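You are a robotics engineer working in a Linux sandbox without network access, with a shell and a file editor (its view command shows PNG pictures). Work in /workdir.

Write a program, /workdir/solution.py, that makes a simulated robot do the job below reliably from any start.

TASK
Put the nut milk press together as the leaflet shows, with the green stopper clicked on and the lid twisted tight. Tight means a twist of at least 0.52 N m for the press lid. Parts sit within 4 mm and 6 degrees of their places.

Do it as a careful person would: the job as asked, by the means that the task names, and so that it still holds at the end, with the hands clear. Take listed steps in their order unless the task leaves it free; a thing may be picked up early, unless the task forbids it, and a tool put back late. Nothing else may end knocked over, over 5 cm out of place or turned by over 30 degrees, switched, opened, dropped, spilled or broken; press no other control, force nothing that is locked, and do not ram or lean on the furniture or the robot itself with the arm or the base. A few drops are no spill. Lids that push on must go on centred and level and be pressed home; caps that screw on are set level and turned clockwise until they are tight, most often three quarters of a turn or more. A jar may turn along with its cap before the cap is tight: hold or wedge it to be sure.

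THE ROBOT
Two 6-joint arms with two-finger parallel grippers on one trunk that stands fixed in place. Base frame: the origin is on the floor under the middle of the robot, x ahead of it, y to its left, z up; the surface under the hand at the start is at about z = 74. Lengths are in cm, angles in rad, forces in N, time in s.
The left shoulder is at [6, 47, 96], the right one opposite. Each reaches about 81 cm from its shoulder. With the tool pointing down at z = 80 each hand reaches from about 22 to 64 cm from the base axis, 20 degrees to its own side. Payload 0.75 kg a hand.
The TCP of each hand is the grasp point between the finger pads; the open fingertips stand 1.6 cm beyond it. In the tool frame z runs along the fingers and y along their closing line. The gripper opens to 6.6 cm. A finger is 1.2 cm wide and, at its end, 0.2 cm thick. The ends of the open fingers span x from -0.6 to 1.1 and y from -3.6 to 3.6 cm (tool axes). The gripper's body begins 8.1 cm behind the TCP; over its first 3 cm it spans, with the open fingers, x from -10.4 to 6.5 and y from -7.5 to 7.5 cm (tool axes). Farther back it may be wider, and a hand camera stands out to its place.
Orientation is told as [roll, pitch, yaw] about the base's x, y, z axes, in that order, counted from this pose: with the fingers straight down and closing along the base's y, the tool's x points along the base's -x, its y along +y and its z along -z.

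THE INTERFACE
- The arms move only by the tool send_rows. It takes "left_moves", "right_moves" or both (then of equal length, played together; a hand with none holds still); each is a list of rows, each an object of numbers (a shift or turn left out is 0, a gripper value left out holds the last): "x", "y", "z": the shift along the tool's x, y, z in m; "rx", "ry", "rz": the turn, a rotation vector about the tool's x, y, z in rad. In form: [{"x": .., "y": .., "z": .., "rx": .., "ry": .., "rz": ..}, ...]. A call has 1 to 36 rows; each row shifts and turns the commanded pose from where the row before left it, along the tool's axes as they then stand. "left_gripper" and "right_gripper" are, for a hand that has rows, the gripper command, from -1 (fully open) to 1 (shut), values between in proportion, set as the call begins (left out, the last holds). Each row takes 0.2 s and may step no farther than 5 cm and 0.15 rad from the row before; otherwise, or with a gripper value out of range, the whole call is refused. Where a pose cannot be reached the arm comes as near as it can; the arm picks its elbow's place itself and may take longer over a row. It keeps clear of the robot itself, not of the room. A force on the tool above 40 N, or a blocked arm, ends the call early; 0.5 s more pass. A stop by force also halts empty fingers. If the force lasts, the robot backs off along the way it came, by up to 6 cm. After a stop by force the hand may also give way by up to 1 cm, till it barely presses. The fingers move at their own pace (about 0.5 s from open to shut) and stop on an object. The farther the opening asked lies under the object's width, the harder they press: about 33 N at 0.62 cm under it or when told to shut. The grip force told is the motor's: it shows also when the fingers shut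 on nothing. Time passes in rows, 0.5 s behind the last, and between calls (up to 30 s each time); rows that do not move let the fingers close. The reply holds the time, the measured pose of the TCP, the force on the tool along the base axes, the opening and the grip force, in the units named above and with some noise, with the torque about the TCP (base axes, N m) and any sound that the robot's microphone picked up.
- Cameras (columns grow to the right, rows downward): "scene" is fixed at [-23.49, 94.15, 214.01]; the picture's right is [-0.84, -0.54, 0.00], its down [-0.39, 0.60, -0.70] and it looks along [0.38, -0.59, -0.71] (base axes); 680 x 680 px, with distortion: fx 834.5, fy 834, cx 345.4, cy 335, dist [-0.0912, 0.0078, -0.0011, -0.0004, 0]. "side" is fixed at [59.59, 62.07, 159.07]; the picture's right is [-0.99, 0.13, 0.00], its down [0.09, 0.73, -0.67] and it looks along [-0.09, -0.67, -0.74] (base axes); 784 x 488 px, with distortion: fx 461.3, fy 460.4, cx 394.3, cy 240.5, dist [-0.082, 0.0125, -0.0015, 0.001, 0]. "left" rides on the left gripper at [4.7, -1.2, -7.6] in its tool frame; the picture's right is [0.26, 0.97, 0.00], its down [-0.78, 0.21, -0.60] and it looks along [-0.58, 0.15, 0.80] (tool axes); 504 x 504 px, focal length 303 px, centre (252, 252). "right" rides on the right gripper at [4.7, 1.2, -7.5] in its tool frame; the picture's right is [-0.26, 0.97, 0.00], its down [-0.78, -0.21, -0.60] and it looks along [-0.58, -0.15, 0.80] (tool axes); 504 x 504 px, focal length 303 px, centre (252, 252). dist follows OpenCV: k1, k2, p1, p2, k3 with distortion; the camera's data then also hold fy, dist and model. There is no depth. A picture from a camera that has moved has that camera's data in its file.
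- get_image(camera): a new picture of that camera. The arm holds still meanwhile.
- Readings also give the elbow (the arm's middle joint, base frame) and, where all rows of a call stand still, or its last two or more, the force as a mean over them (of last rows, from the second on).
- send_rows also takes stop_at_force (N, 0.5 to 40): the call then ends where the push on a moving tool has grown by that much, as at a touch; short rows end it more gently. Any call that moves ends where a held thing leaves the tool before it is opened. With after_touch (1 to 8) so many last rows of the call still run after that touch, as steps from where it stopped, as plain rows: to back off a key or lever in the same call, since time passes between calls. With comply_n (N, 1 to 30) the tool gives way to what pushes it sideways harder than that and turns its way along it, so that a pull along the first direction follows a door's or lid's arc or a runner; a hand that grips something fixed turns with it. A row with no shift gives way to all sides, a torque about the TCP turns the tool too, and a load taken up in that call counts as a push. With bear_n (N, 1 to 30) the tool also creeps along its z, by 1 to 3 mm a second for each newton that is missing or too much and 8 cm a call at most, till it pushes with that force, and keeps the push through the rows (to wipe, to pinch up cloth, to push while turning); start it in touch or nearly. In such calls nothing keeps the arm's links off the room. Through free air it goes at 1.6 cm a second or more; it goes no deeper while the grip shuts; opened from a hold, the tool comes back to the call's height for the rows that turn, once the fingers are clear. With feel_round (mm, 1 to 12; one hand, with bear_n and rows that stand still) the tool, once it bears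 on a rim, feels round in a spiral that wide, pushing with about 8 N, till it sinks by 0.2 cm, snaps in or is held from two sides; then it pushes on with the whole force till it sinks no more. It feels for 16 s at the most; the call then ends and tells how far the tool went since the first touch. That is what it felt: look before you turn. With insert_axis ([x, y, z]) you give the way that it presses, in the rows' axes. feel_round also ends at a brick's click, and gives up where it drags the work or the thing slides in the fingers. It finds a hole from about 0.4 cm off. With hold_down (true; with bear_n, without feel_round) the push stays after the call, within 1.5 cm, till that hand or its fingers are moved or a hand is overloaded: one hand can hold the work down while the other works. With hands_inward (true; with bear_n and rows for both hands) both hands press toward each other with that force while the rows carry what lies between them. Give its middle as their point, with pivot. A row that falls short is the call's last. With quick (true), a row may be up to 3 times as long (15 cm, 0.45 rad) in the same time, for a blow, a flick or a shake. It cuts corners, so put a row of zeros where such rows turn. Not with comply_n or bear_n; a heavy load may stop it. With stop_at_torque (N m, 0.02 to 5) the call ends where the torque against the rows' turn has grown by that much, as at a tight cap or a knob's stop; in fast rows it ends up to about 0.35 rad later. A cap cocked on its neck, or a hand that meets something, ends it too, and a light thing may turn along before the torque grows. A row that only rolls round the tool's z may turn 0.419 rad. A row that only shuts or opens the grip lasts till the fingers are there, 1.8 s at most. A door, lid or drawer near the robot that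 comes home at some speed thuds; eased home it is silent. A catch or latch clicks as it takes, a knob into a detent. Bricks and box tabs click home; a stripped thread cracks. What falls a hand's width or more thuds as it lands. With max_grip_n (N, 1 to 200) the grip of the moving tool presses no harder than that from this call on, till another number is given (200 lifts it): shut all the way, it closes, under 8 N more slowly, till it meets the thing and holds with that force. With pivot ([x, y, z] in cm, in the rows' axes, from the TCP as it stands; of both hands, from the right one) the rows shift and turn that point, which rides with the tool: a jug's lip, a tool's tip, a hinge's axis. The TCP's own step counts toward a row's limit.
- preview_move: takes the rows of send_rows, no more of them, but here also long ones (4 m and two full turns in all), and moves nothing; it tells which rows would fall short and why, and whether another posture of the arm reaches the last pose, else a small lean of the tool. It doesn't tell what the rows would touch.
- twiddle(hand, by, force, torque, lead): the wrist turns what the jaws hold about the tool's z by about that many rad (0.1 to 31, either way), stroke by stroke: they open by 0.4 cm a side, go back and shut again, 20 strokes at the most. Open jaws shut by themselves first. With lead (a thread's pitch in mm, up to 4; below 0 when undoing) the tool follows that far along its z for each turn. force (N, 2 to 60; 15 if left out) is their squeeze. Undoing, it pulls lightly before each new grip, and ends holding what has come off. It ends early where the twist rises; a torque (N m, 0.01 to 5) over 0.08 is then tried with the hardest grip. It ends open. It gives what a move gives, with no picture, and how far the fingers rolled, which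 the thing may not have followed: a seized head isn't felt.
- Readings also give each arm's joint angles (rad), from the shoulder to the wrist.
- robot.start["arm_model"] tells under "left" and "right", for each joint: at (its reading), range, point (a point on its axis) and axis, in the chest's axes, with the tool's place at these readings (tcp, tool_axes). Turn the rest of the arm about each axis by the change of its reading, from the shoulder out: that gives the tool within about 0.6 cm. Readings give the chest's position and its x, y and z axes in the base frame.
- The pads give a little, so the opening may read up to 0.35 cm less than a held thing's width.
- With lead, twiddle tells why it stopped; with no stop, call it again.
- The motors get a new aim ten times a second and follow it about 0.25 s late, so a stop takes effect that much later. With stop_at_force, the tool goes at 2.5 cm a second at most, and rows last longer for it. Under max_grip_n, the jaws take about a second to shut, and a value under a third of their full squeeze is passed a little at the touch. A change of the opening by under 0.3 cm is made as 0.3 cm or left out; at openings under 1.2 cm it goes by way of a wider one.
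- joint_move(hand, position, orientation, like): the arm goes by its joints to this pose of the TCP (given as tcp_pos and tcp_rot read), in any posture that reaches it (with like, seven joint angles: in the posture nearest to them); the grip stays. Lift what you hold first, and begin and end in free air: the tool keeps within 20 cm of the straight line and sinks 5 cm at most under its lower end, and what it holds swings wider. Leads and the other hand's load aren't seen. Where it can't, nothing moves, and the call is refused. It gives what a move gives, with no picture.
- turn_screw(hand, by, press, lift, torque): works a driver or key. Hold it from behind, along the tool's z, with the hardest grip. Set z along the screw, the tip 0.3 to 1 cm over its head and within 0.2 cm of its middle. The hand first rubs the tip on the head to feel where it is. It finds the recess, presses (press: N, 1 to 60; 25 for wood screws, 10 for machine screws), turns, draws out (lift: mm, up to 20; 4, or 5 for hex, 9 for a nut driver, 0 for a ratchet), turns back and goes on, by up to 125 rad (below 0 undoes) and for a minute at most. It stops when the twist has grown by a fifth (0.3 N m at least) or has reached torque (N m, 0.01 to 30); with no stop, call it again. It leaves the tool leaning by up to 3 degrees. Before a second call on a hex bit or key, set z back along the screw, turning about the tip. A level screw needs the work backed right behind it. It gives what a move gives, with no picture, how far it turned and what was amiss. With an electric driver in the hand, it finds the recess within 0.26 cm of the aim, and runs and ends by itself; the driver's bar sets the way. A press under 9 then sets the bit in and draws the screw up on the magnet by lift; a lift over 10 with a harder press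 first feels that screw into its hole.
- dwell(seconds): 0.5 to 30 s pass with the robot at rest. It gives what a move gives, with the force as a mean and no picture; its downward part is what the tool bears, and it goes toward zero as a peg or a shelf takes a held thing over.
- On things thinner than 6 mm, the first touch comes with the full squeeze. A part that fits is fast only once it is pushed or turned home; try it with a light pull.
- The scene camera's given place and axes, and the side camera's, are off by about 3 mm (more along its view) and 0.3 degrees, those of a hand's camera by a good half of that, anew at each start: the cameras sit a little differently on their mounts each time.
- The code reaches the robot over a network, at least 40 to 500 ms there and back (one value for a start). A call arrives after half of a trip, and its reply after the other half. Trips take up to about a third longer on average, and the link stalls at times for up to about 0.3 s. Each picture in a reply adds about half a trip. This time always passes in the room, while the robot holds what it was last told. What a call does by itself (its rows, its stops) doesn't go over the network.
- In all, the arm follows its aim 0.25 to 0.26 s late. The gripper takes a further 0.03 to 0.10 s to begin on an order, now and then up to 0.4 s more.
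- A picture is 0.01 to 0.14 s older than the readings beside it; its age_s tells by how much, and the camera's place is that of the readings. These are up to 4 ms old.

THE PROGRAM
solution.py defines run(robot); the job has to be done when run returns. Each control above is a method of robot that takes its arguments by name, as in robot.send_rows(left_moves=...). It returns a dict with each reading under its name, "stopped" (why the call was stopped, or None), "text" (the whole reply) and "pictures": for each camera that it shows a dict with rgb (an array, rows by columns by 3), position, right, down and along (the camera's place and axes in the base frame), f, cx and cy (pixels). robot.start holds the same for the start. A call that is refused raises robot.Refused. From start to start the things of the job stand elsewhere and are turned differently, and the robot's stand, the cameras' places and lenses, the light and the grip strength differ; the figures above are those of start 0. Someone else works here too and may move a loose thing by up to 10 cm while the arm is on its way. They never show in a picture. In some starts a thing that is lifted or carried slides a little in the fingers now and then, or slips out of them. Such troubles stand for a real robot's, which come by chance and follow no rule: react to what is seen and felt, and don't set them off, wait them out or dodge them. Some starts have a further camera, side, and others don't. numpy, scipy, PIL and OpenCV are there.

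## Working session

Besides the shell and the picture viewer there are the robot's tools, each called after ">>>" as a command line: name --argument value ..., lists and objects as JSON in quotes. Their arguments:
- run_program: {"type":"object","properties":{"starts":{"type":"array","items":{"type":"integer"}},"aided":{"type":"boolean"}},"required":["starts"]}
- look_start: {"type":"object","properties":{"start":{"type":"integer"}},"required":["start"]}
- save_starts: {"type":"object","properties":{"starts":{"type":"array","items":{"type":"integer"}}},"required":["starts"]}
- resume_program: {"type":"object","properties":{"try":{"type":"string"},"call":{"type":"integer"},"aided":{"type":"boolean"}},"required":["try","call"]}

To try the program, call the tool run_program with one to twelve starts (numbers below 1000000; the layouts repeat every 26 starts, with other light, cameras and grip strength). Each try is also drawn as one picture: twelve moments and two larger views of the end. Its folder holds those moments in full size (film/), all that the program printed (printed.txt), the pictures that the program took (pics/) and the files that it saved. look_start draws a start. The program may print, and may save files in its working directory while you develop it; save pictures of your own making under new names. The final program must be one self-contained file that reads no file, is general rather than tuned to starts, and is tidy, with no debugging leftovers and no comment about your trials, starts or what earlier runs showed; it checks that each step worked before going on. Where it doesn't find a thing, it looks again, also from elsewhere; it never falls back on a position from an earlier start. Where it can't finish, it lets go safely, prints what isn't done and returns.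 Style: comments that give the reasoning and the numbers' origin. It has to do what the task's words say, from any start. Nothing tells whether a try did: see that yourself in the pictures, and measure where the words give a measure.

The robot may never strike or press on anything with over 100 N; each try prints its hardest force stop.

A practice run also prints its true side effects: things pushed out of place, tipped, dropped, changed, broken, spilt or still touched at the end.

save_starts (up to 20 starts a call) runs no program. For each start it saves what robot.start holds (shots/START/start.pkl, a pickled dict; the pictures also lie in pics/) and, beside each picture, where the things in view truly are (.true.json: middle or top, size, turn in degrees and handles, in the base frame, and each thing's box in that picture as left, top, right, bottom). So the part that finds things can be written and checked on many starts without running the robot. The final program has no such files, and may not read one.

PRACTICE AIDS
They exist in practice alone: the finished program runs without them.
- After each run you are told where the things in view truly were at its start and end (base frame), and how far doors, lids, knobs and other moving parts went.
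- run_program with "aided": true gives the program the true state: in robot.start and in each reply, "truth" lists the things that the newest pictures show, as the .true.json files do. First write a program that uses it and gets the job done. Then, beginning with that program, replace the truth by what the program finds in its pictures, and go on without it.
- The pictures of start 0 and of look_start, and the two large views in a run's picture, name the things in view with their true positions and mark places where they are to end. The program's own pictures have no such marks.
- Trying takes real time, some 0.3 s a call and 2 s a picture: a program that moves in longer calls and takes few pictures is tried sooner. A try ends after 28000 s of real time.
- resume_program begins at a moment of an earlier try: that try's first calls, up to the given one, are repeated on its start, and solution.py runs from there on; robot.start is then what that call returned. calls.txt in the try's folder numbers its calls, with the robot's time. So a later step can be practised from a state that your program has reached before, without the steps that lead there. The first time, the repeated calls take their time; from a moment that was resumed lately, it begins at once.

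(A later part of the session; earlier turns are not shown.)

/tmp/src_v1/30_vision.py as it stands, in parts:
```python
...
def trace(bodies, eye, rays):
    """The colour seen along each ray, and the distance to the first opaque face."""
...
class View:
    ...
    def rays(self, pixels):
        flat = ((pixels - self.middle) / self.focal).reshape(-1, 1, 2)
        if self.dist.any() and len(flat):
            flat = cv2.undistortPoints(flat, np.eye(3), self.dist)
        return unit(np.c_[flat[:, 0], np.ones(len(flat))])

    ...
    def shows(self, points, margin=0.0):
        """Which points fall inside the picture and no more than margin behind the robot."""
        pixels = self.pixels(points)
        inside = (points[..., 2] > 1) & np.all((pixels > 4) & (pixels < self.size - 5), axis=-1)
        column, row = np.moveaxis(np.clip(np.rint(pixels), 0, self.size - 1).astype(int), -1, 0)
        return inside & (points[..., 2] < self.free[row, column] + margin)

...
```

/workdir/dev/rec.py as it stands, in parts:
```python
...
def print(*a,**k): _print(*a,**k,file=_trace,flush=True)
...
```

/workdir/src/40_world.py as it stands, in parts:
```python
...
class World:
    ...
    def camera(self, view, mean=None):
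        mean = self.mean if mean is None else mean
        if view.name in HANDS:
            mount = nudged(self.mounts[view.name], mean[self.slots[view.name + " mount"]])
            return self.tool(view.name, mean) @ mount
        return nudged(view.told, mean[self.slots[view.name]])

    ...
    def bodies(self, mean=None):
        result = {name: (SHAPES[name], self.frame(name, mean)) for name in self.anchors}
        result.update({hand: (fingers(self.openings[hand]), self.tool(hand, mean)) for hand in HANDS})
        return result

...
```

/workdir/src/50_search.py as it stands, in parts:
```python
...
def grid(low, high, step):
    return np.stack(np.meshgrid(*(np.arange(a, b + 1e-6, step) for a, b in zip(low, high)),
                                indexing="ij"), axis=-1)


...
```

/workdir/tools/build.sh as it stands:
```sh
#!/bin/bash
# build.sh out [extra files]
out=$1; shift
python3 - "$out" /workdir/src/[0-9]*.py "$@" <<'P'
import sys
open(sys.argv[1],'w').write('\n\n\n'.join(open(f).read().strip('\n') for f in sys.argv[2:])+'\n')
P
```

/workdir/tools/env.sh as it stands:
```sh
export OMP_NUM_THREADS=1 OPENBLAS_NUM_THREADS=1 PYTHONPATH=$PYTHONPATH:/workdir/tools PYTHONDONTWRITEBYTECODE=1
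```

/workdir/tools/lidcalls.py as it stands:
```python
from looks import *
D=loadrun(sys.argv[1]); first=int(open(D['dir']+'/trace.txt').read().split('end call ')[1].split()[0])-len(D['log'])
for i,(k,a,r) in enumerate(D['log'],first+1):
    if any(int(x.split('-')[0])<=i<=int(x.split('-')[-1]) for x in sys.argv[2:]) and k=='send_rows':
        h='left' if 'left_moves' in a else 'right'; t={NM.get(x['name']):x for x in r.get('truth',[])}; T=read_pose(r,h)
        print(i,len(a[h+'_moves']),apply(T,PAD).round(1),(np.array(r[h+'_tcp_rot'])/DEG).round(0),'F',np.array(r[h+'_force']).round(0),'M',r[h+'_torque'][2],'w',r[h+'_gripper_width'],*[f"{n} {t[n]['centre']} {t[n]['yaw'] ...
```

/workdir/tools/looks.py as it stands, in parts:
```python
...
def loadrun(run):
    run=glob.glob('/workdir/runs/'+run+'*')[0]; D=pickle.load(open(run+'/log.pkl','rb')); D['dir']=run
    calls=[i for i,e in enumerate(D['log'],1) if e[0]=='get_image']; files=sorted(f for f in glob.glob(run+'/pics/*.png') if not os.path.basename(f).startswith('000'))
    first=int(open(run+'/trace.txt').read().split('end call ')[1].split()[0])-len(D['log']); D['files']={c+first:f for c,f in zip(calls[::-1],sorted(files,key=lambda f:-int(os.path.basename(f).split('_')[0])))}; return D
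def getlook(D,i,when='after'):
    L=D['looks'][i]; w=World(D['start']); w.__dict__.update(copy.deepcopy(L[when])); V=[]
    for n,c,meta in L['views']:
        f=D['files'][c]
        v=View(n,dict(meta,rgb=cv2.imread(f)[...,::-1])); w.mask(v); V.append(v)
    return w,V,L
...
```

```bash
cd /workdir; . tools/env.sh; python3 tools/lidcalls.py 019_start6 346-348 358-360 369-371 382-384 390-392 402-405 411-417 427-440| cut -c1-130; echo; python3 tools/lidcalls.py 019_start5 397-399 405-411 417-423| cut -c1-130
```

```text
346 26 [55.1 -6.5 95.6] [ -3. -47.  43.] F [7. 5. 1.] M 0.1 w 5.82 lid [55.5, -7.1, 93.3] -121/0 -91.0 
347 26 [55.  -6.4 95.6] [ -3. -47.  39.] F [3. 2. 1.] M -0.1 w 5.82 lid [55.5, -7.1, 93.3] -124/0 -91.0 STOP
348 2 [55.  -6.4 95.6] [ -3. -47.  40.] F [ 2.  3. -3.] M -0.01 w 5.82 lid [55.5, -7.1, 93.3] -124/0 -90.0 
358 26 [55.3 -6.2 96.1] [ -6. -48.  46.] F [9. 6. 3.] M 0.39 w 5.55 lid [54.7, -7.7, 93.8] -126/6 -92.0 
359 26 [55.4 -6.1 96.2] [ -6. -48.  37.] F [ 2.  2. -0.] M -0.09 w 5.38 lid [54.6, -7.7, 93.9] -126/7 -92.0 STOP
360 2 [55.4 -6.  96.2] [ -5. -48.  37.] F [ 3.  3. -4.] M -0.01 w 5.38 lid [54.6, -7.7, 93.9] -126/7 -92.0 
369 8 [55.5 -6.7 95. ] [ -4. -45.  78.] F [ 3. -1. 11.] M 0.04 w 5.82 lid [55.5, -7.0, 93.3] -124/0 -90.0 
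370 26 [55.3 -6.8 95.1] [ -5. -45.  77.] F [-1. -1. -3.] M -0.01 w 5.81 lid [55.4, -7.1, 93.4] -125/0 -91.0 STOP
371 2 [55.3 -6.9 95.1] [ -5. -45.  78.] F [ 0.  1. -6.] M -0.1 w 5.81 lid [55.4, -7.2, 93.4] -125/1 -90.0 
382 26 [55.3 -6.3 96.2] [ -5. -48.  46.] F [10.  7.  4.] M 0.22 w 5.55 lid [54.7, -7.7, 93.8] -126/6 -92.0 
383 26 [55.3 -6.1 96.2] [ -6. -48.  41.] F [2. 2. 1.] M -0.01 w 5.43 lid [54.6, -7.7, 93.9] -127/7 -92.0 STOP
384 2 [55.3 -6.1 96.3] [ -6. -48.  41.] F [ 4.  4. -2.] M 0.01 w 5.43 lid [54.6, -7.7, 93.9] -127/7 -92.0 
390 1 [55.5 -6.7 95.1] [ -4. -45.  79.] F [-1. -0.  3.] M -0.07 w 5.74 lid [55.4, -7.7, 93.7] -126/4 -92.0 
391 5 [55.5 -6.8 95.1] [ -4. -45.  79.] F [ 1. -1.  9.] M 0.17 w 5.74 lid [55.4, -7.7, 93.7] -126/4 -92.0 
392 5 [55.5 -6.8 95.1] [ -4. -45.  78.] F [2. 1. 7.] M 0.29 w 5.74 lid [55.4, -7.7, 93.7] -127/4 -92.0 
402 4 [55.8 -6.8 95.1] [ -3. -45.  76.] F [0. 1. 8.] M 0.15 w 5.72 lid [55.6, -7.7, 93.7] -127/4 -93.0 
403 25 [55.1 -6.2 96. ] [ -6. -47.  46.] F [10.  7.  4.] M 0.59 w 5.4 lid [54.3, -7.9, 94.0] -128/9 -92.0 
404 25 [55.5 -6.2 95.7] [ -3. -47.   8.] F [ 2. -1.  4.] M 0.7 w 5.21 lid [53.9, -7.4, 94.2] -128/11 -93.0 
405 3 [55.5 -6.3 95.7] [ -3. -47.   8.] F [-0. -2. -4.] M 0.13 w 5.2 lid [53.9, -7.4, 94.2] -128/11 -93.0 
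411 1 [55.5 -6.8 95. ] [ -4. -45.  78.] F [-3.  0.  2.] M -0.13 w 5.82 lid [55.5, -7.1, 93.3] -125/0 -90.0 
412 6 [55.5 -6.7 95. ] [ -4. -45.  78.] F [ 3. -2.  9.] M 0.17 w 5.82 lid [55.5, -7.1, 93.3] -125/0 -90.0 
413 10 [55.5 -6.8 95. ] [ -4. -45.  78.] F [-2.  2.  7.] M 0.11 w 5.82 lid [55.5, -7.1, 93.3] -125/0 -90.0 
414 7 [55.5 -6.7 95. ] [ -4. -45.  78.] F [-1. -1.  8.] M 0.01 w 5.82 lid [55.5, -7.1, 93.3] -125/0 -90.0 
415 26 [55.3 -6.3 96.1] [ -6. -48.  45.] F [11.  8.  3.] M 0.24 w 5.54 lid [54.7, -7.7, 93.8] -127/6 -92.0 
416 25 [55.3 -6.1 96.1] [ -6. -48.  40.] F [ 1.  1. -0.] M -0.02 w 5.43 lid [54.6, -7.8, 93.9] -128/7 -92.0 STOP
417 2 [55.3 -6.1 96.1] [ -6. -48.  40.] F [ 4.  4. -1.] M -0.03 w 5.43 lid [54.6, -7.7, 93.9] -128/7 -92.0 
427 1 [55.4 -6.7 94.9] [ -4. -45.  79.] F [ 0. -0.  6.] M 0.19 w 5.79 lid [55.4, -7.5, 93.7] -128/4 -93.0 
428 4 [55.4 -6.7 94.9] [ -4. -45.  79.] F [2. 0. 8.] M 0.51 w 5.79 lid [55.4, -7.5, 93.7] -128/4 -93.0 
429 4 [55.4 -6.8 94.9] [ -4. -45.  79.] F [-1.  0.  6.] M 0.68 w 5.79 lid [55.4, -7.5, 93.7] -128/4 -93.0 
430 4 [55.5 -6.8 94.9] [ -4. -45.  78.] F [3. 1. 9.] M 0.78 w 5.79 lid [55.4, -7.5, 93.7] -129/4 -93.0 
431 5 [55.6 -6.8 94.9] [ -4. -45.  78.] F [-0.  2.  6.] M 0.73 w 5.78 lid [55.5, -7.5, 93.7] -129/4 -93.0 
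432 5 [55.6 -6.8 94.9] [ -3. -45.  77.] F [2. 2. 8.] M 0.83 w 5.78 lid [55.5, -7.5, 93.7] -129/4 -93.0 
433 3 [55.6 -6.7 95. ] [ -4. -45.  77.] F [ 1. -0. -0.] M 0.13 w 5.78 lid [55.5, -7.5, 93.7] -129/4 -93.0 
434 1 [55.5 -6.7 95. ] [ -4. -45.  78.] F [ 2.  1. -0.] M 0.05 w 6.6 lid [55.2, -7.5, 93.7] -128/4 -93.0 
435 5 [55.5 -6.7 99.5] [ -4. -45.  78.] F [ 0.  0. -2.] M -0.08 w 6.6 lid [55.2, -7.5, 93.7] -128/4 -93.0 
436 3 [ 53.8 -13.6 100.9] [ -4. -45.  77.] F [ 6.  2. -0.] M -0.07 w 6.6 lid [55.2, -7.5, 93.7] -128/4 -93.0 
437 1 [ 53.7 -13.6 100.8] [ -3. -45.  77.] F [5. 2. 1.] M -0.01 w 6.6 lid [55.2, -7.5, 93.7] -128/4 -93.0 
438 14 [46.5  1.5 98.1] [ -1. -28. -46.] F [-1.  2. -0.] M 0.0 w 6.57 lid [55.2, -7.5, 93.7] -128/4 -93.0 
439 4 [ 51.5 -14.9  95.6] [ -4. -30.  72.] F [ 5.  3. -0.] M -0.01 w 6.6 lid [55.2, -7.5, 93.7] -128/4 -93.0 

397 26 [55.   7.1 94.9] [  5. -45. -42.] F [ 7. -6.  3.] M 0.09 w 5.8 lid [55.5, 8.0, 93.3] -125/0 -91.0 
398 25 [54.9  7.2 94.8] [  4. -44. -46.] F [-0.  0. -0.] M -0.09 w 5.8 lid [55.5, 8.0, 93.3] -127/0 -90.0 STOP
399 2 [54.9  7.2 94.8] [  4. -44. -45.] F [ 3. -3.  0.] M -0.04 w 5.8 lid [55.5, 8.0, 93.3] -127/0 -90.0 
405 1 [55.3  6.8 95.9] [  3. -48.  -4.] F [-1.  0.  3.] M 0.01 w 5.77 lid [55.5, 7.9, 93.3] -127/0 -90.0 
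406 5 [55.4  6.8 95.9] [  3. -48.  -4.] F [-3.  3.  7.] M -0.03 w 5.77 lid [55.5, 7.9, 93.3] -127/0 -90.0 
407 3 [55.4  6.8 95.9] [  3. -48.  -4.] F [-1.  1. 10.] M 0.14 w 5.77 lid [55.5, 7.9, 93.3] -127/0 -90.0 
408 4 [55.4  6.8 95.9] [  3. -48.  -4.] F [-2.  3.  8.] M 0.05 w 5.77 lid [55.5, 7.9, 93.3] -127/0 -90.0 
409 26 [54.9  7.1 94.9] [  1. -44. -38.] F [ 4. -6.  2.] M 1.01 w 5.83 lid [55.5, 8.0, 93.4] -130/0 -91.0 
410 25 [54.8  7.2 94.8] [  2. -44. -41.] F [ 2. -0.  1.] M -0.05 w 5.83 lid [55.5, 8.0, 93.3] -129/0 -91.0 STOP
411 2 [54.8  7.2 94.8] [  2. -44. -41.] F [ 1. -0. -1.] M -0.06 w 5.83 lid [55.5, 8.0, 93.3] -129/0 -91.0 
417 1 [55.4  6.8 95.8] [  3. -48.  -3.] F [-1. -1.  6.] M -0.04 w 5.8 lid [55.6, 7.9, 93.3] -129/0 -91.0 
418 6 [55.4  6.8 95.8] [  3. -48.  -3.] F [0. 2. 6.] M 0.01 w 5.8 lid [55.6, 7.9, 93.3] -129/0 -91.0 
419 6 [55.4  6.8 95.8] [  3. -48.  -3.] F [-3.  3.  6.] M 0.06 w 5.8 lid [55.6, 7.9, 93.3] -129/0 -91.0 
420 3 [55.4  6.8 95.8] [  3. -48.  -3.] F [-1.  1.  9.] M 0.19 w 5.8 lid [55.6, 7.9, 93.3] -129/0 -91.0 
421 26 [54.8  7.5 95.5] [  3. -45. -40.] F [-7.  6.  6.] M 0.46 w 5.42 lid [56.4, 7.5, 93.8] -130/6 -91.0 
422 26 [56.6 10.  93.3] [  3. -41. -71.] F [ 0.  2. -2.] M -0.01 w 0.0 lid [55.4, 7.7, 93.4] -130/1 -91.0 STOP
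423 2 [56.7 10.2 93.2] [  4. -40. -71.] F [ 6.  0. -2.] M -0.07 w 0.0 lid [55.5, 7.8, 93.3] -130/0 -91.0 
```

```bash
cd /workdir; cat tools/sub.py; sed -n '/== lid/,/strokes/p' runs/019_start2/trace.txt | cut -c1-150
```

```text
def sub(f,a,b):
    f=f if '/' in f else __import__('glob').glob('/workdir/src/'+f+'*.py')[0]
    s=open(f).read(); assert s.count(a)==1,(f,s.count(a),a); open(f,'w').write(s.replace(a,b))
== lid call 298 t 547 cpu 87
 plan lid: right cost 3.4 heading 60 lean 40 side 1 last True
  [302 t557 L69] refine lid 0.77 lid: err [-0.1   0.05 -0.01] tilt 0.1/0 | 
  [305 t561 L70] refine lid 0.76 lid: err [-0.14  0.04 -0.01] tilt 0.1/0 | 
    [308] settle x3 [ 0.07 -0.1  -0.09]
    [309] settle x1 [-0.17 -0.08 -0.06]
    [310] grip right 5.76 F 33.1
  [312 t575 L71] refine lid 0.75 lid: err [-0.16  0.    0.02] tilt 0.5/1 | 
  [316 t583 L72] refine lid 0.57 lid: err [-0.16  0.03  0.07] tilt 0.5/1 | bowl: err [-0.18  0.06  0.03] tilt 0.2/0 yaw -90.3/-90.0
    [317] settle x1 [-0.02 -0.08 -0.13]
  [319 t589 L73] refine lid 0.58 lid: err [-0.17  0.05 -0.01] tilt 0.1/0 | bowl: err [-0.18  0.06  0.03] tilt 0.2/0 yaw -90.3/-90.0
    [323] settle x4 [-0.1  -0.02 -0.42]
    [324] lower [0.06 0.04 0.35] [-1.8, -2.0, 7.8] h 0.65
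    [325] lower [0.07 0.07 0.65] [-2.6, -1.9, 9.8] h 0.65
    [326] lower [0.07 0.07 0.65] [-1.5, -2.8, 8.6] h 0.65
    [327] lower [0.08 0.11 0.96] [-3.0, -1.9, 9.7] h 0.67
  [331 t614 L74] refine lid 0.55 lid: err [-0.06  0.04  0.09] tilt 0.3/0 | bowl: err [-0.09  0.06  0.03] tilt 0.2/0 yaw -90.2/-90.0
    [332] settle x1 [0.07 0.   0.19]
  [334 t620 L75] refine lid 0.55 lid: err [-0.09  0.04  0.01] tilt 0.2/0 | bowl: err [-0.1   0.06  0.03] tilt 0.3/0 yaw -90.2/-90.0
    [335] settle x1 [-0.03  0.04 -0.06]
    [336] lower [ 0.02  0.01 -0.09] [0.9, 0.4, -0.1] h 0.21
    [337] lower [0.07 0.06 0.14] [-0.3, -0.6, 0.9] h 0.14
  [343 t635 L76] refine lid 0.57 lid: err [-0.11  0.01  0.  ] tilt 0.2/0 | bowl: err [-0.08 -0.02  0.03] tilt 0.3/0 yaw -90.1/-90.0
  SEAT lid True [-0.01  0.02  0.08] true [55.5, -2.0, 93.6]
  strokes right [45. 60. 15.]
```

```bash
cd /workdir; sed -n '/== auger/,/== lid/p' runs/019_start1/trace.txt | cut -c1-150; sed -n '/== lid/,$p' runs/019_start1/trace.txt | head -24 | cut -c1-150
```

```text
== auger call 288 t 482 cpu 87
 plan auger: right cost 0.6 heading 0 lean 15 side 1 last False
  [292 t490 L65] refine auger 0.77 auger: err [-0.54 -0.47  0.05] tilt 0.0/0 | 
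  [295 t493 L66] refine auger 0.66 auger: err [-0.61 -0.5   0.06] tilt 0.0/0 | 
    [296] settle x1 [ 0.03 -0.04  0.11]
    [297] settle x1 [-0.03 -0.19  0.01]
    [298] grip right 1.50 F 32.9
  [300 t499 L67] refine auger 0.74 auger: err [-0.54 -0.39  0.02] tilt 0.5/0 | 
  [303 t509 L68] refine auger 0.69 auger: err [-0.36 -0.25 -0.07] tilt 0.2/1 | 
    [304] settle x1 [-0.09 -0.03 -0.13]
    [305] lower [-0.06  0.01 -0.04] [0.1, -0.1, 0.2] h -10.87
 plan auger: left cost 1.3 heading -45 lean 25 side 1 last True
  [314 t526 L69] refine auger 0.68 auger: err [-0.42 -0.22  0.04] tilt 0.0/0 | 
  [317 t529 L70] refine auger 0.76 auger: err [-0.42 -0.25  0.04] tilt 0.0/0 | 
    [318] settle x1 [0.13 0.03 0.08]
    [319] settle x1 [-0.12  0.01 -0.04]
    [320] grip left 1.50 F 33.0
  [322 t535 L71] refine auger 0.51 auger: err [-0.4  -0.24 -0.04] tilt 0.6/0 | 
  [326 t544 L72] refine auger 0.65 auger: err [-0.3  -0.27  0.03] tilt 0.2/1 | base: err [-0.22 -0.27 -0.  ] tilt 0.0/0
    [327] settle x1 [ 0.11 -0.    0.09]
  [329 t548 L73] refine auger 0.66 auger: err [-0.33 -0.23  0.09] tilt 0.4/0 | base: err [-0.22 -0.27 -0.  ] tilt 0.0/0
    [332] settle x3 [-0.09 -0.   -0.27]
    [333] lower [-0.03 -0.05  0.2 ] [0.4, -0.6, 0.7] h 2.00
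    [334] lower [0.09 0.02 0.24] [1.3, 0.4, 0.5] h 0.84
    [335] lower [0.05 0.01 0.27] [1.5, -0.7, 0.1] h 0.27
    [336] lower [0.07 0.   0.35] [-0.3, 0.4, 4.5] h 0.05
  [342 t570 L74] refine auger 0.35 auger: err [0.79 0.99 2.02] tilt 16.7/0 | base: err [-0.22 -0.27  0.  ] tilt 0.0/0
  SEAT auger True [0.27 0.47 2.2 ] true [55.5, 13.0, 88.6]
Fitting the auger: the auger does not sit as it should.
  [354 t586 L75] refine auger 0.38 auger: err [-0.25 -0.29  0.14] tilt 0.3/0 | base: err [-0.22 -0.27 -0.  ] tilt 0.0/0
  SEAT auger True [-0.03  0.    0.16] true [55.5, 13.0, 88.6]
== lid call 354 t 586 cpu 102
== lid call 354 t 586 cpu 102
 plan lid: right cost 0.6 heading 30 lean 15 side 1 last False
  [358 t593 L76] refine lid 0.82 lid: err [-0.42 -0.33 -0.  ] tilt 0.1/0 | 
  [361 t596 L77] refine lid 0.66 lid: err [-0.48 -0.37  0.  ] tilt 0.1/0 | 
    [362] settle x1 [ 0.06 -0.   -0.18]
    [363] settle x1 [ 0.01 -0.04 -0.11]
    [364] grip right 5.74 F 32.9
  [366 t604 L78] refine lid 0.66 lid: err [-0.48 -0.38  0.08] tilt 0.0/0 | 
  [369 t611 L79] refine lid 0.44 lid: err [-0.39 -0.27 -0.07] tilt 0.1/0 | 
    [370] settle x1 [-0.14 -0.1  -0.05]
    [371] lower [-0.06 -0.1   0.02] [-2.3, -2.7, 2.9] h -16.15
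 plan lid: left cost 1.2 heading -75 lean 25 side 1 last True
  [380 t628 L80] refine lid 0.41 lid: err [-0.34 -0.17 -0.  ] tilt 0.0/0 | 
  [383 t631 L81] refine lid 0.26 lid: err [-0.34 -0.16 -0.01] tilt 0.0/0 | 
  [385 t631 L82] search lid 0.00 lid: err [-0.34 -0.16 -0.01] tilt 0.0/0 | 
Fitting the lid: the lid is not where it was.
  [398 t645 L83] search lid 1.00 lid: err [-0.28 -0.27 -0.01] tilt 0.0/0 | 
 plan lid: left cost 1.2 heading -75 lean 25 side 1 last True
  [402 t652 L84] refine lid 0.42 lid: err [-0.32 -0.21 -0.02] tilt 0.0/0 | 
  [405 t655 L85] refine lid 0.27 lid: err [-0.33 -0.2  -0.02] tilt 0.0/0 | 
  [407 t655 L86] search lid 0.00 lid: err [-0.33 -0.2  -0.02] tilt 0.0/0 | 
Fitting the lid: the lid is not where it was.
  [420 t670 L87] search lid 1.00 lid: err [-0.28 -0.26 -0.  ] tilt 0.0/0 | 
 plan lid: left cost 1.2 heading -75 lean 25 side 1 last True
```

```bash
cd /workdir; cat tools/looks.py tools/crops.py tools/replay.py; cat src/30_vision.py
```

```text
from off import *
import os
def loadrun(run):
    run=glob.glob('/workdir/runs/'+run+'*')[0]; D=pickle.load(open(run+'/log.pkl','rb')); D['dir']=run
    calls=[i for i,e in enumerate(D['log'],1) if e[0]=='get_image']; files=sorted(f for f in glob.glob(run+'/pics/*.png') if not os.path.basename(f).startswith('000'))
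    first=int(open(run+'/trace.txt').read().split('end call ')[1].split()[0])-len(D['log']); D['files']={c+first:f for c,f in zip(calls[::-1],sorted(files,key=lambda f:-int(os.path.basename(f).split('_')[0])))}; return D
def getlook(D,i,when='after'):
    L=D['looks'][i]; w=World(D['start']); w.__dict__.update(copy.deepcopy(L[when])); V=[]
    for n,c,meta in L['views']:
        f=D['files'][c]
        v=View(n,dict(meta,rgb=cv2.imread(f)[...,::-1])); w.mask(v); V.append(v)
    return w,V,L
if __name__=='__main__':
    D=loadrun(sys.argv[1]); ims=[]; sc=float(os.environ.get('SC',1))
    for i in sys.argv[2:]:
        w,V,L=getlook(D,int(i.rstrip('b')),'before' if i.endswith('b') else 'after')
        for v in V: ims.append(draw(v,[] if os.environ.get('RAW') else [o for n,o in w.outlines([v],[*w.anchors,*HANDS],w.mean)],sc))
    tile(ims,min(len(ims),int(os.environ.get('COLS',3))),'/tmp/o.png')
from looks import *
def crop(w,v,name,size=400,raw=False):
    P=v.pixels(apply(inverse(w.camera(v))@w.frame(name),np.vstack([skin(s) for s in SHAPES[name]])))
    c=(P.min(0)+P.max(0))/2; r=min(np.ptp(P,axis=0).max()*.58+5,300); sc=size/(2*r)
    im=draw(v,[] if raw else [o for n,o in w.outlines([v],[name],w.mean)],sc,False)
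    im=cv2.getRectSubPix(im,(size,size),tuple(map(float,c*sc)))
    return im[::-1,::-1] if v.name in HANDS else im
if __name__=='__main__':
    ims=[]
    for a in sys.argv[1:]:
        if not a.rstrip('b').isdigit() or a.startswith('0') and len(a)==3: D=loadrun(a); continue
        w,V,L=getlook(D,int(a.rstrip('b')),'before' if a.endswith('b') else 'after')
        for v in V: ims.append(crop(w,v,os.environ.get('N',L['name']),int(os.environ.get('SZ',400)),bool(os.environ.get('RAW'))))
    tile(ims,min(len(ims),int(os.environ.get('COLS',4))),'/tmp/o.png')
from looks import *
class Replay:
    """Gives a run's pictures back in order, each with the readings of its time."""
    class Refused(Exception): pass
    def __init__(s,run): s.D=loadrun(run); s.start=s.D['start']; s.calls=sorted(s.D['files'])
    def view(s,c,w=None):
        f=s.D['files'][c]; k,a,r=s.D['log'][c-1]; m=json.load(open(f[:-4]+'.json'))
        v=View(a['camera'],dict(m,rgb=cv2.imread(f)[...,::-1])); v.truth=r.get('truth')
        if w:
            last=[e[2] for e in s.D['log'][:c] if e[0]=='send_rows']
            if last: w.note(last[-1])
            w.mask(v)
        return v
# ---------------------------------------------------------------------------
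# Pictures: predicted edges and where they really lie
# ---------------------------------------------------------------------------

TABLE_Z = 74.0

# Colours of well-lit upward faces, as the hand cameras show them.
COLOURS = {
    "table": (172, 182, 168), "blue": (120, 148, 176), "plate": (58, 55, 54),
    "red": (160, 50, 42), "black": (44, 43, 44), "steel": (165, 162, 155),
    "white": (205, 203, 198), "grey": (64, 66, 68), "green": (35, 115, 62),
    "orange": (190, 130, 48), "mesh": (118, 130, 145), "sieve": (72, 66, 64),
    "brown": (72, 50, 42), "clear": (160, 152, 142), "shaded": (150, 146, 140),
    "soot": (24, 22, 22),
}
CLEAR_OPACITY = 0.25     # share of the background that one face of clear plastic hides
PROFILE = np.arange(-5.75, 6, 0.5)     # pixels across an edge at which it is predicted
LENS_BLUR = 1.0          # pixels


def tones(rgb):
    """Log brightness and two log colour ratios: steps in them ignore exposure and cast.

    The offset keeps the grain of dark pixels down. Colour counts double, since
    shadows change it less than they change brightness.
    """
    mix = np.array([[0.33, 0.34, 0.33], [1.0, 0.0, -1.0], [-0.6, 1.2, -0.6]], np.float32)
    return np.log(np.asarray(rgb, np.float32) + 25) @ mix.T


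@functools.lru_cache(maxsize=256)
def enclosing_ball(shape):
    low, high = shape.bounds()
    return (low + high) / 2, norm(high - low) / 2


def trace(bodies, eye, rays):
    """The colour seen along each ray, and the distance to the first opaque face."""
    with np.errstate(all="ignore"):
        depth = np.where(rays[:, 2] < 0, (TABLE_Z - 1 - eye[2]) / rays[:, 2], np.inf)
    colour = np.tile(np.array(COLOURS["table"], float), (len(rays), 1))
    veils = []
    for shapes, frame in bodies:
        origin, local = (eye - frame[:3, 3]) @ frame[:3, :3], rays @ frame[:3, :3]
        for shape in shapes:
            middle, radius = enclosing_ball(shape)
            middle = middle - origin
            reach = middle @ middle - radius ** 2
            near = np.flatnonzero(local @ middle > (math.sqrt(reach) if reach > 0 else -np.inf))
            if not len(near):
                continue
            t, upward, facing = shape.hits(origin, local[near])
            light = 0.58 + np.where(upward > 0, 0.34, 0.1) * upward + 0.1 * facing
            if shape.material == "clear":
                veils.append((near, t, 0.4 + 0.6 * light))
                continue
            first = np.arange(len(near)), t.argmin(axis=1)
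            front = t[first] < depth[near]
            depth[near[front]] = t[first][front]
            colour[near[front]] = np.outer(light[first][front], COLOURS[shape.material])
    for near, t, light in veils:
        front = t < depth[near, None]
        count = front.sum(axis=1)
        through = ((1 - CLEAR_OPACITY) ** count)[:, None]
        own = np.outer((light * front).sum(axis=1) / np.maximum(count, 1), COLOURS["clear"])
        colour[near] = through * colour[near] + (1 - through) * own
    return colour, depth


class View:
    """One picture with its lens. Points are given in the camera's axes."""

    def __init__(self, name, picture):
        self.name = name
        self.rgb = np.asarray(picture["rgb"])
        self.size = np.array(self.rgb.shape[1::-1])
        self.focal = np.array([picture["f"], picture.get("fy", picture["f"])], float)
        self.middle = np.array([picture["cx"], picture["cy"]], float) - 0.5
        self.dist = np.array(picture.get("dist", np.zeros(5)), float)
        u, _, v = np.linalg.svd(np.c_[picture["right"], picture["down"], picture["along"]])
        self.told = pose(picture["position"], u @ v)
        self.tones = tones(cv2.GaussianBlur(self.rgb.astype(np.float32), (0, 0), 0.6))
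        self.free = np.full(self.rgb.shape[:2], np.inf, np.float32)     # depth up to the robot
        self.slopes = {}

    def pixels(self, points):
        ahead = np.maximum(points[..., 2], 0.05)
        x, y = np.clip(points[..., 0] / ahead, -50, 50), np.clip(points[..., 1] / ahead, -50, 50)
        if self.dist.any():
            k1, k2, p1, p2, k3 = self.dist
            rr = np.minimum(x * x + y * y, 2.0)
            scale = 1 + rr * (k1 + rr * (k2 + rr * k3))
            x, y = (x * scale + 2 * p1 * x * y + p2 * (rr + 2 * x * x),
                    y * scale + p1 * (rr + 2 * y * y) + 2 * p2 * x * y)
        return np.stack([x, y], axis=-1) * self.focal + self.middle

    def rays(self, pixels):
        flat = ((pixels - self.middle) / self.focal).reshape(-1, 1, 2)
        if self.dist.any() and len(flat):
            flat = cv2.undistortPoints(flat, np.eye(3), self.dist)
        return unit(np.c_[flat[:, 0], np.ones(len(flat))])

    def mask(self, camera, robot):
        """Note where the robot's own bodies are in the way, with a margin of a few pixels."""
        rows, columns = np.mgrid[1:self.size[1]:3, 1:self.size[0]:3]
        rays = self.rays(np.stack([columns, rows], axis=-1))
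        _, distance = trace(robot, camera[:3, 3], rays @ camera[:3, :3].T)
        depth = (distance * rays[:, 2]).reshape(rows.shape).astype(np.float32)
        self.free = cv2.resize(cv2.erode(depth, np.ones((3, 3))), tuple(map(int, self.size)),
                               interpolation=cv2.INTER_NEAREST)

    def shows(self, points, margin=0.0):
        """Which points fall inside the picture and no more than margin behind the robot."""
        pixels = self.pixels(points)
        inside = (points[..., 2] > 1) & np.all((pixels > 4) & (pixels < self.size - 5), axis=-1)
        column, row = np.moveaxis(np.clip(np.rint(pixels), 0, self.size - 1).astype(int), -1, 0)
        return inside & (points[..., 2] < self.free[row, column] + margin)

    def sample(self, image, pixels):
        return cv2.remap(image, pixels.astype(np.float32), None, cv2.INTER_LINEAR,
                         borderMode=cv2.BORDER_REPLICATE)

    def gradients(self, blur):
        """Tone gradients along columns and rows, scaled so that any distinct edge counts 1."""
        blur = round(2 * blur) / 2
        if blur not in self.slopes:
            down, right = np.gradient(cv2.GaussianBlur(self.tones, (0, 0), blur), axis=(0, 1))
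            size = np.sqrt((down ** 2 + right ** 2).sum(axis=2))
            nearby = cv2.dilate(size, np.ones((2 * round(blur) + 1,) * 2))
            scale = np.hypot(nearby, 0.035 / blur)[..., None]
            self.slopes[blur] = right / scale, down / scale
        return self.slopes[blur]


class Outline:
    """The visible edge points of one body in one view, each with its expected look."""

    def __init__(self, view, camera, body, bodies, spacing_px=5.0, margin=0.0):
        shapes, frame = body
        self.view, self.to_camera = view, inverse(camera) @ frame
        eye = apply(inverse(frame), camera[:3, 3])
        spacing = spacing_px * max(norm(eye), 12.0) / view.focal[0]
        found = [edge for shape in shapes if shape.sharp for edge in shape.edges(eye, spacing)]
        points, tangents = (np.vstack(part) for part in zip(*found))
        keep = view.shows(apply(self.to_camera, points), margin)
        bodies = bodies if keep.any() else []
        offsets = apply(frame, points[keep]) - camera[:3, 3]
        keep[keep] = trace(bodies, camera[:3, 3], unit(offsets))[1] > norm(offsets, axis=1) - 0.5
        points, tangents = points[keep], tangents[keep]
        pixels = view.pixels(apply(self.to_camera, points))
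        along = unit(view.pixels(apply(self.to_camera, points + 0.01 * tangents)) - pixels)
        normals = along[:, ::-1] * [1, -1]
        across = pixels[:, None] + PROFILE[:, None] * normals[:, None]
        colour, _ = trace(bodies, camera[:3, 3], view.rays(across) @ camera[:3, :3].T)
        steps = np.diff(tones(colour).reshape(len(points), len(PROFILE), 3), axis=1)
        # A point speaks for its body only where its own step is the main one nearby.
        own = norm(steps[:, len(PROFILE) // 2 - 1], axis=1)
        keep = (own > 0.02) & (own > 0.6 * norm(steps, axis=2).max(axis=1, initial=0))
        colour = colour.reshape(len(points), len(PROFILE), 3)[keep]
        blurred = tones(gaussian_filter1d(colour, 2 * LENS_BLUR, axis=1, mode="nearest"))
        self.points, self.tangents = points[keep], tangents[keep]
        self.pixels, self.normals = pixels[keep], normals[keep]
        self.looks = np.diff(blurred, axis=1)[:, 3:-3]
        # Faint creases depend on where the light comes from, so they count for less.
        self.weights = np.clip(own[keep] / 0.5, 0.3, 1.0)

    def __len__(self):
        return len(self.points)

    def likeness(self, reach):
        """Shifts across the edges, and how well the picture matches there (-1 to 1)."""
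        width = self.looks.shape[1]
        shifts = np.arange(-reach, reach + 0.25, 0.5)
        across = np.arange(len(shifts) + width) * 0.5 - reach - width / 4
        spots = self.pixels[:, None] + across[:, None] * self.normals[:, None]
        along = self.normals[:, None, ::-1] * [1, -1]
        seen = np.diff(sum(self.view.sample(self.view.tones, spots + k * along)
                           for k in (-1.5, 0, 1.5)) / 3, axis=1)
        windows = np.lib.stride_tricks.sliding_window_view(seen, width, axis=1)
        taper = np.hanning(width + 4)[2:-2]
        product = np.einsum("nsck,nkc,k->ns", windows, self.looks, taper, optimize=True)
        energy = np.einsum("nsck,k->ns", windows ** 2, taper)
        expected = np.einsum("nkc,k->n", self.looks ** 2, taper)[:, None]
        # An edge much fainter than predicted, or lost in the grain, matches poorly.
        return shifts, product / np.sqrt(expected * (energy + 0.04 * expected + 2e-5))

    def matches(self, reach):
        """For each point the best shift within reach, favouring near ones, and its quality."""
        shifts, score = self.likeness(reach + 0.5)
        before, middle, after = score[:, :-2], score[:, 1:-1], score[:, 2:]
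        peaks = np.where((middle >= before) & (middle >= after), middle, 0)
        best = np.arange(len(score)), (peaks * (1 - 0.3 * (shifts[1:-1] / reach) ** 2)).argmax(axis=1)
        bend = np.minimum(before[best] - 2 * middle[best] + after[best], -1e-6)
        fraction = np.clip((before[best] - after[best]) / (2 * bend), -1, 1)
        return shifts[1:-1][best[1]] + 0.5 * fraction, peaks[best]

    def support(self):
        """The weight of the points that have their edge right where it is predicted."""
        shift, quality = self.matches(2.5)
        return self.weights @ ((quality > 0.6) & (abs(shift) < 1.3))

    def sensitivity(self):
        """How far each point moves across its edge as the body is nudged in the camera's axes."""
        here = apply(self.to_camera, self.points)
        moved = self.view.pixels(here[:, None] + 1e-3 * np.eye(3)) - self.pixels[:, None]
        pull = np.einsum("nkc,nc->nk", moved, self.normals) / 1e-3
        return np.c_[pull, np.cross(here - self.to_camera[:3, 3], pull)]

    def rough_scores(self, placings, blur, most=60):
        """For many poses of the body in the camera's axes: matched and visible weight."""
        some = np.unique(np.linspace(0, len(self) - 1, most).astype(int))
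        turns = placings[:, :3, :3].transpose(0, 2, 1)
        points = self.points[some] @ turns + placings[:, None, :3, 3]
        pixels = self.view.pixels(points)
        along = unit(self.view.pixels(points + 0.01 * self.tangents[some] @ turns) - pixels)
        steps = np.einsum("nkc,k->nc", self.looks[some], np.hanning(self.looks.shape[1]) ** 2)
        right, down = (np.einsum("knc,nc->kn", self.view.sample(slope, pixels), unit(steps))
                       for slope in self.view.gradients(blur))
        match = np.maximum(right * along[..., 1] - down * along[..., 0], 0) ** 3
        weight = self.view.shows(points) * self.weights[some] * len(self) / len(some)
        return (match * weight).sum(axis=1), weight.sum(axis=1)
```

```bash
cd /workdir; . tools/env.sh; RAW=1 SC=0.8 COLS=4 python3 tools/looks.py 019_start1 74 80 81; cp /tmp/o.png /tmp/o1.png; SC=0.8 COLS=4 python3 tools/looks.py 019_start1 74b 80 81; python3 -c "
import cv2,numpy as np
cv2.imwrite('/tmp/o.png',np.vstack([cv2.imread('/tmp/o1.png'),cv2.imread('/tmp/o.png')]))"
```

```text
(no output)
```

View /tmp/o.png

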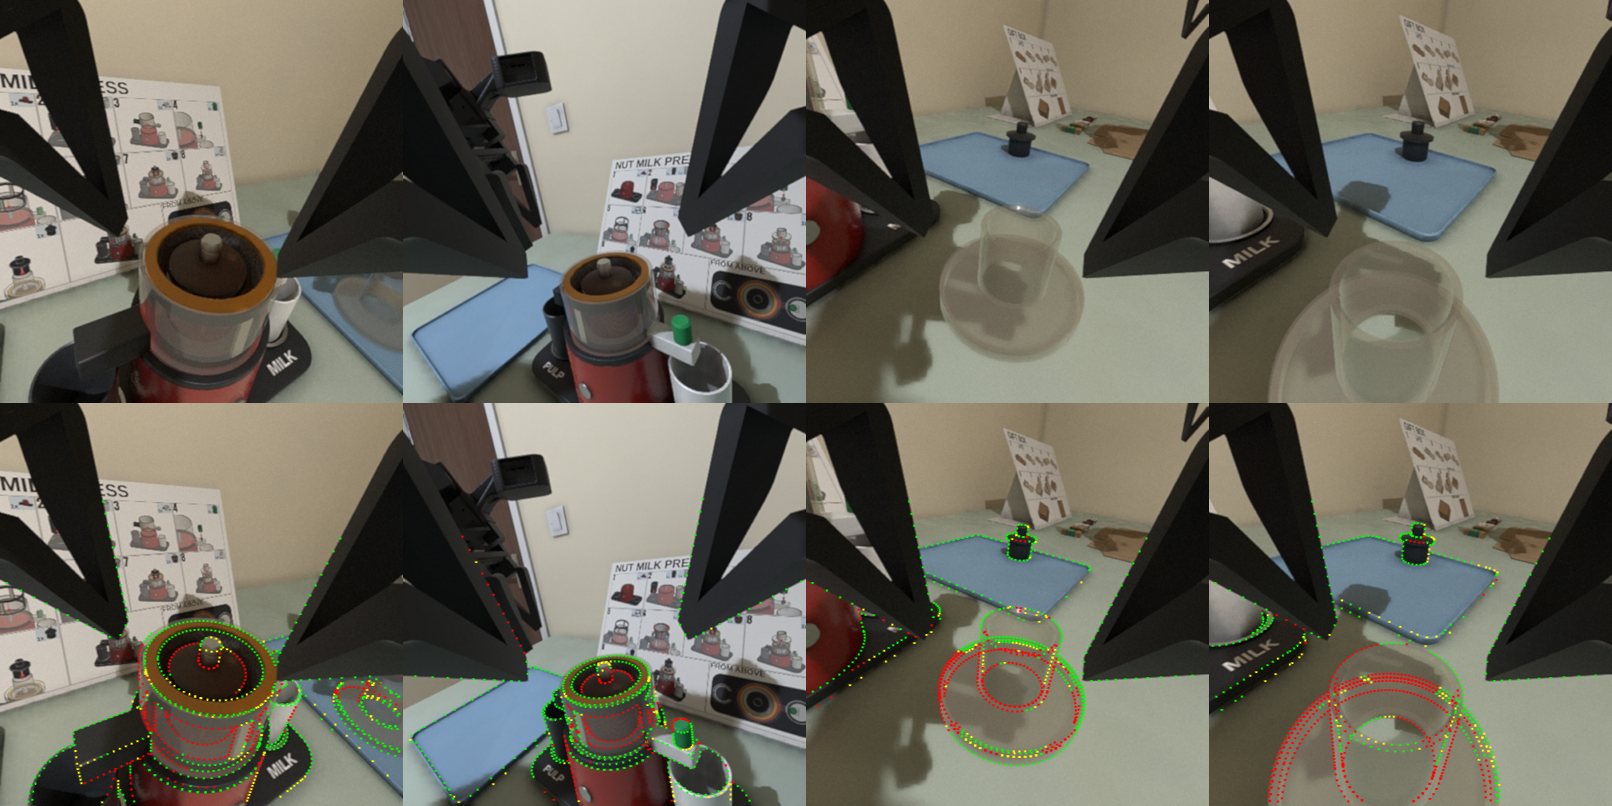

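```bash
cd /workdir; cat tools/tune.py tools/off.py; cat > /tmp/gain.py <<'E'
from looks import *
for run in ['016_start0']+[f'019_start{i}' for i in range(1,9)]:
    D=loadrun(run); G=collections.defaultdict(list)
    for i in list(range(8,len(D['looks']),7))[:8]:
        w,V,L=getlook(D,i)
        for v in V:
            px=grid((10,10),v.size-10,16).reshape(-1,2); cam=w.camera(v); rays=v.rays(px)
            col,d=trace(list(w.bodies().values()),cam[:3,3],rays@cam[:3,:3].T)
            ok=(col[:,2]>col[:,0]*1.4)&v.shows(rays*np.minimum(d,500)[:,None])
            if ok.sum()>10: G[v.name].append(np.percentile(v.rgb[px[ok,1].astype(int),px[ok,0].astype(int)]/col[ok],65,axis=0))
    print(run,*[f"{k} {np.median(g,0).round(2)} {np.array(g)[:,1].min():.2f}-{np.array(g)[:,1].max():.2f}" for k,g in G.items()])
E
. tools/env.sh; python3 /tmp/gain.py
```

```text
from looks import *
def tune(name,make,p0,looks,spread=sigmas(.1,.02,.2,.1),its=4,things=None):
    """Gauss-Newton on shape parameters with a free small nudge of the thing per look."""
    p=np.array(p0,float); data=[getlook(D,i)[:2] for D,i in looks]
    for it in range(its):
        SHAPES[name]=make(*p); H=np.eye(len(p))*25; g=(np.array(p0)-p)*25; res=[]
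        for w0,V in data:
            w=w0.fork(); w.loosen(name,spread); w.fit(V,[name],reaches=(4.,2.5))
            A=[];b=[];W=[]
            for n,o in w.outlines(V,[name],w.mean,3.0):
                s,q=o.matches(4.0 if it<2 else 2.5); eye=inverse(o.to_camera)[:3,3]; J=[]
                def pts(pp): return np.vstack([e[0] for sh in make(*pp) if sh.sharp for e in sh.edges(eye,0.01)])
                from scipy.spatial import cKDTree
                def off(pp):
                    P=pts(pp); near=P[cKDTree(P).query(o.points)[1]]; return ((o.view.pixels(apply(o.to_camera,near))-o.pixels)*o.normals).sum(1)
                o0=off(p)
                for k in range(len(p)): J.append((off(p+0.01*np.eye(len(p))[k])-o0)/0.01)
                R=o.to_camera[:3,:3]; S=o.sensitivity(); A.append(np.c_[np.array(J).T,S[:,:3]@R,S[:,3:]@R]); b.append(s); W.append(np.maximum(q-.6,0)*2.5/(1+(s/(2 if it<2 else 1))**2)**2); res+=list((q>.6)&(abs(s)<1))
            if not A: continue
            A=np.vstack(A);b=np.concatenate(b);W=np.concatenate(W); M=A.T@(A*W[:,None]); v=A.T@(W*b); n=len(p); M[n:,n:]+=np.diag(10/spread**2)
            K=M[:n,n:]@np.linalg.inv(M[n:,n:]); H+=M[:n,:n]-K@M[n:,:n]; g+=v[:n]-K@v[n:]
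        p=p+np.linalg.solve(H,g); print(it,'good %.2f'%np.mean(res),p.round(3).tolist(),np.sqrt(np.diag(np.linalg.inv(H))).round(3).tolist() if it==its-1 else '')
    return p
import sys,glob,pickle,json,time
sys.path.insert(0,'/workdir/tools')
import subprocess; subprocess.run(['/workdir/tools/build.sh','/tmp/sol_%d.py'%__import__('os').getpid()]); _f='/tmp/sol_%d.py'%__import__('os').getpid(); exec(compile(open(_f).read(),_f,'exec')); np.set_printoptions(suppress=True,linewidth=200,precision=2)
from dims import *
Box=box
NM={'milk cup':'milk cup','pulp cup':'pulp cup','press bowl':'bowl','wiper cage':'cage','cone strainer':'strainer','auger':'auger','pusher':'pusher','spout stopper':'stopper','press lid':'lid','milk press motor base':'base','milk press parts tray':'tray L','milk press fittings tray':'tray R'}
def truthframes(things):
    return {NM[t['name']]:pose([*t['centre'][:2],t['foot_top_z'][0]],rot_z(t['yaw']*DEG)) for t in things if t['name'] in NM}
def mk(M,n): return M['tray' if n.startswith('tray') else n]
def fingermask(v):
    P=[[(0,0),(100,0),(165,275),(150,303),(0,225)],[(504,25),(485,45),(340,325),(342,352),(504,345)]]
    for p in P:
        p=np.array(p)
        if v.name=='right': p=np.c_[503-p[:,0],p[:,1]]
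        m=np.zeros((504,504),np.uint8); cv2.fillPoly(m,[503-p],1); m=cv2.dilate(m,np.ones((9,9)))
        v.free[m>0]=0
def jac(v,cam,pw,nrm):
    p0=v.pixels(apply(inverse(cam),pw)); J=[]
    for k in range(6):
        e=np.zeros(6);e[k]=1e-4
        J.append(((v.pixels(apply(inverse(nudged(cam,e)),pw))-p0)*nrm).sum(1)/1e-4)
    return np.array(J).T
def draw(v,outs,sc=2,flip=True):
    im=cv2.resize(v.rgb[...,::-1].copy(),None,fx=sc,fy=sc,interpolation=cv2.INTER_CUBIC)
    for o in outs:
        if not len(o): continue
        s,q=o.matches(2.5)
        for p,a,b in zip(o.pixels,s,q):
            cv2.circle(im,tuple(np.rint(((p+.5)*sc-.5)*16).astype(int)),int(10*sc**.5),(0,255,0) if b>0.6 and abs(a)<1 else (0,255,255) if b>0.6 else (0,0,255),-1,cv2.LINE_AA,4)
    return im[::-1,::-1] if flip and v.name in HANDS else im
def tile(ims,cols,f):
    h=max(i.shape[0] for i in ims);w=max(i.shape[1] for i in ims)
    W=np.zeros((h*((len(ims)+cols-1)//cols),w*cols,3),np.uint8)
    for k,i in enumerate(ims): W[k//cols*h:k//cols*h+i.shape[0],k%cols*w:k%cols*w+i.shape[1]]=i
    cv2.imwrite(f,W)
def outlines(v,cam,M,F,sp=5):
    B={n:(mk(M,n),f) for n,f in F.items()}
    return {n:o for n,b in B.items() for o in [Outline(v,cam,b,list(B.values()),sp)] if len(o)>3}
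def localize(v,cam0,M,F,coarse=True,reaches=(14,10,7,5,3,2.5)):
    cam=cam0
    if coarse:
        O=outlines(v,cam,M,F,12)
        pw=np.vstack([apply(F[n],o.points) for n,o in O.items()]); nr=np.vstack([o.normals for o in O.values()]); c=unit(np.vstack([o.looks.sum(1) for o in O.values()]))
        t=cv2.GaussianBlur(v.tones,(0,0),2.5); gy,gx=np.gradient(t,axis=(0,1)); m=np.sqrt((gx**2+gy**2).sum(2,keepdims=True)+0.01**2); gx/=m; gy/=m
        piv=apply(cam,[0,1,9]); H=[]
        for a in np.arange(-8,8.1,0.8):
            for b in np.arange(-8,8.1,0.8):
                for r in (-5,-2.5,0,2.5,5):
                    R=rot(cam[:3,:3]@np.radians([a,b,r])); H.append(pose(piv-R@piv,R)@cam)
        px=np.array([v.pixels(apply(inverse(h),pw)) for h in H])
        s=((v.sample(gx,px)*nr[:,:1]+v.sample(gy,px)*nr[:,1:])*c).sum(2); s=(np.maximum(s,0)**3).mean(1)
        cam=H[s.argmax()]
    for reach in reaches:
        O=outlines(v,cam,M,F,7)
        pw=np.vstack([apply(F[n],o.points) for n,o in O.items()]); nr=np.vstack([o.normals for o in O.values()])
        s,q=map(np.concatenate,zip(*[o.matches(reach) for o in O.values()]))
        J=jac(v,cam,pw,nr); d=np.zeros(6); W0=np.diag([1/1.5**2]*3+[1/0.1**2]*3)*10; e0=difference(cam,cam0)
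        for it in range(8):
            w=np.clip(q-0.5,0,1)*2/(1+((s-J@d)/(reach/3))**2)**2
            d=np.linalg.solve(J.T@(J*w[:,None])+W0,J.T@(w*s)-W0@e0)
        cam=nudged(cam,d)
    return cam,O,np.mean((q>0.6)&(abs(s)<1.5))
016_start0 scene [0.85 0.87 0.84] 0.87-0.87 side [0.88 0.86 0.83] 0.86-0.86 left [0.87 0.89 0.9 ] 0.66-1.01 right [1.   1.03 1.01] 0.75-1.11
019_start1 scene [1.05 1.04 1.03] 1.04-1.04 side [1.04 1.04 0.99] 1.04-1.04 left [0.94 0.9  0.85] 0.82-1.02 right [0.78 0.79 0.8 ] 0.64-1.02
019_start2 scene [0.99 1.07 1.09] 1.01-1.13 side [1.13 1.2  1.19] 1.13-1.27 left [1.23 1.31 1.32] 1.22-1.46 right [1.08 1.08 1.07] 0.48-1.37
019_start3 scene [0.89 0.94 0.91] 0.94-0.94 side [0.96 1.   0.97] 1.00-1.00 left [0.88 0.95 0.93] 0.61-1.16 right [0.89 0.9  0.88] 0.73-1.12
019_start4 scene [0.76 0.82 0.82] 0.82-0.82 side [0.92 0.98 1.  ] 0.98-0.98 left [0.88 0.97 1.03] 0.88-1.08 right [0.97 1.03 1.04] 0.55-1.19
019_start5 scene [0.96 1.02 0.98] 1.02-1.02 side [0.83 0.92 0.94] 0.92-0.92 left [0.89 0.92 0.9 ] 0.76-1.07 right [1.   1.01 1.04] 0.52-1.26
019_start6 scene [1.01 1.08 1.1 ] 1.08-1.08 side [1.01 1.04 1.05] 1.04-1.04 left [0.94 1.04 1.06] 0.91-1.17 right [0.98 1.01 1.02] 0.89-1.11
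019_start7 scene [0.89 1.   1.02] 1.00-1.00 side [1.05 1.09 1.04] 1.09-1.09 left [1.03 1.09 1.06] 1.02-1.21 right [1.19 1.16 1.08] 0.82-1.32
019_start8 scene [0.93 0.91 0.88] 0.90-0.92 side [1.05 1.06 1.05] 1.03-1.09 left [0.99 1.04 1.04] 0.57-1.13 right [0.89 0.95 0.95] 0.75-1.20
```

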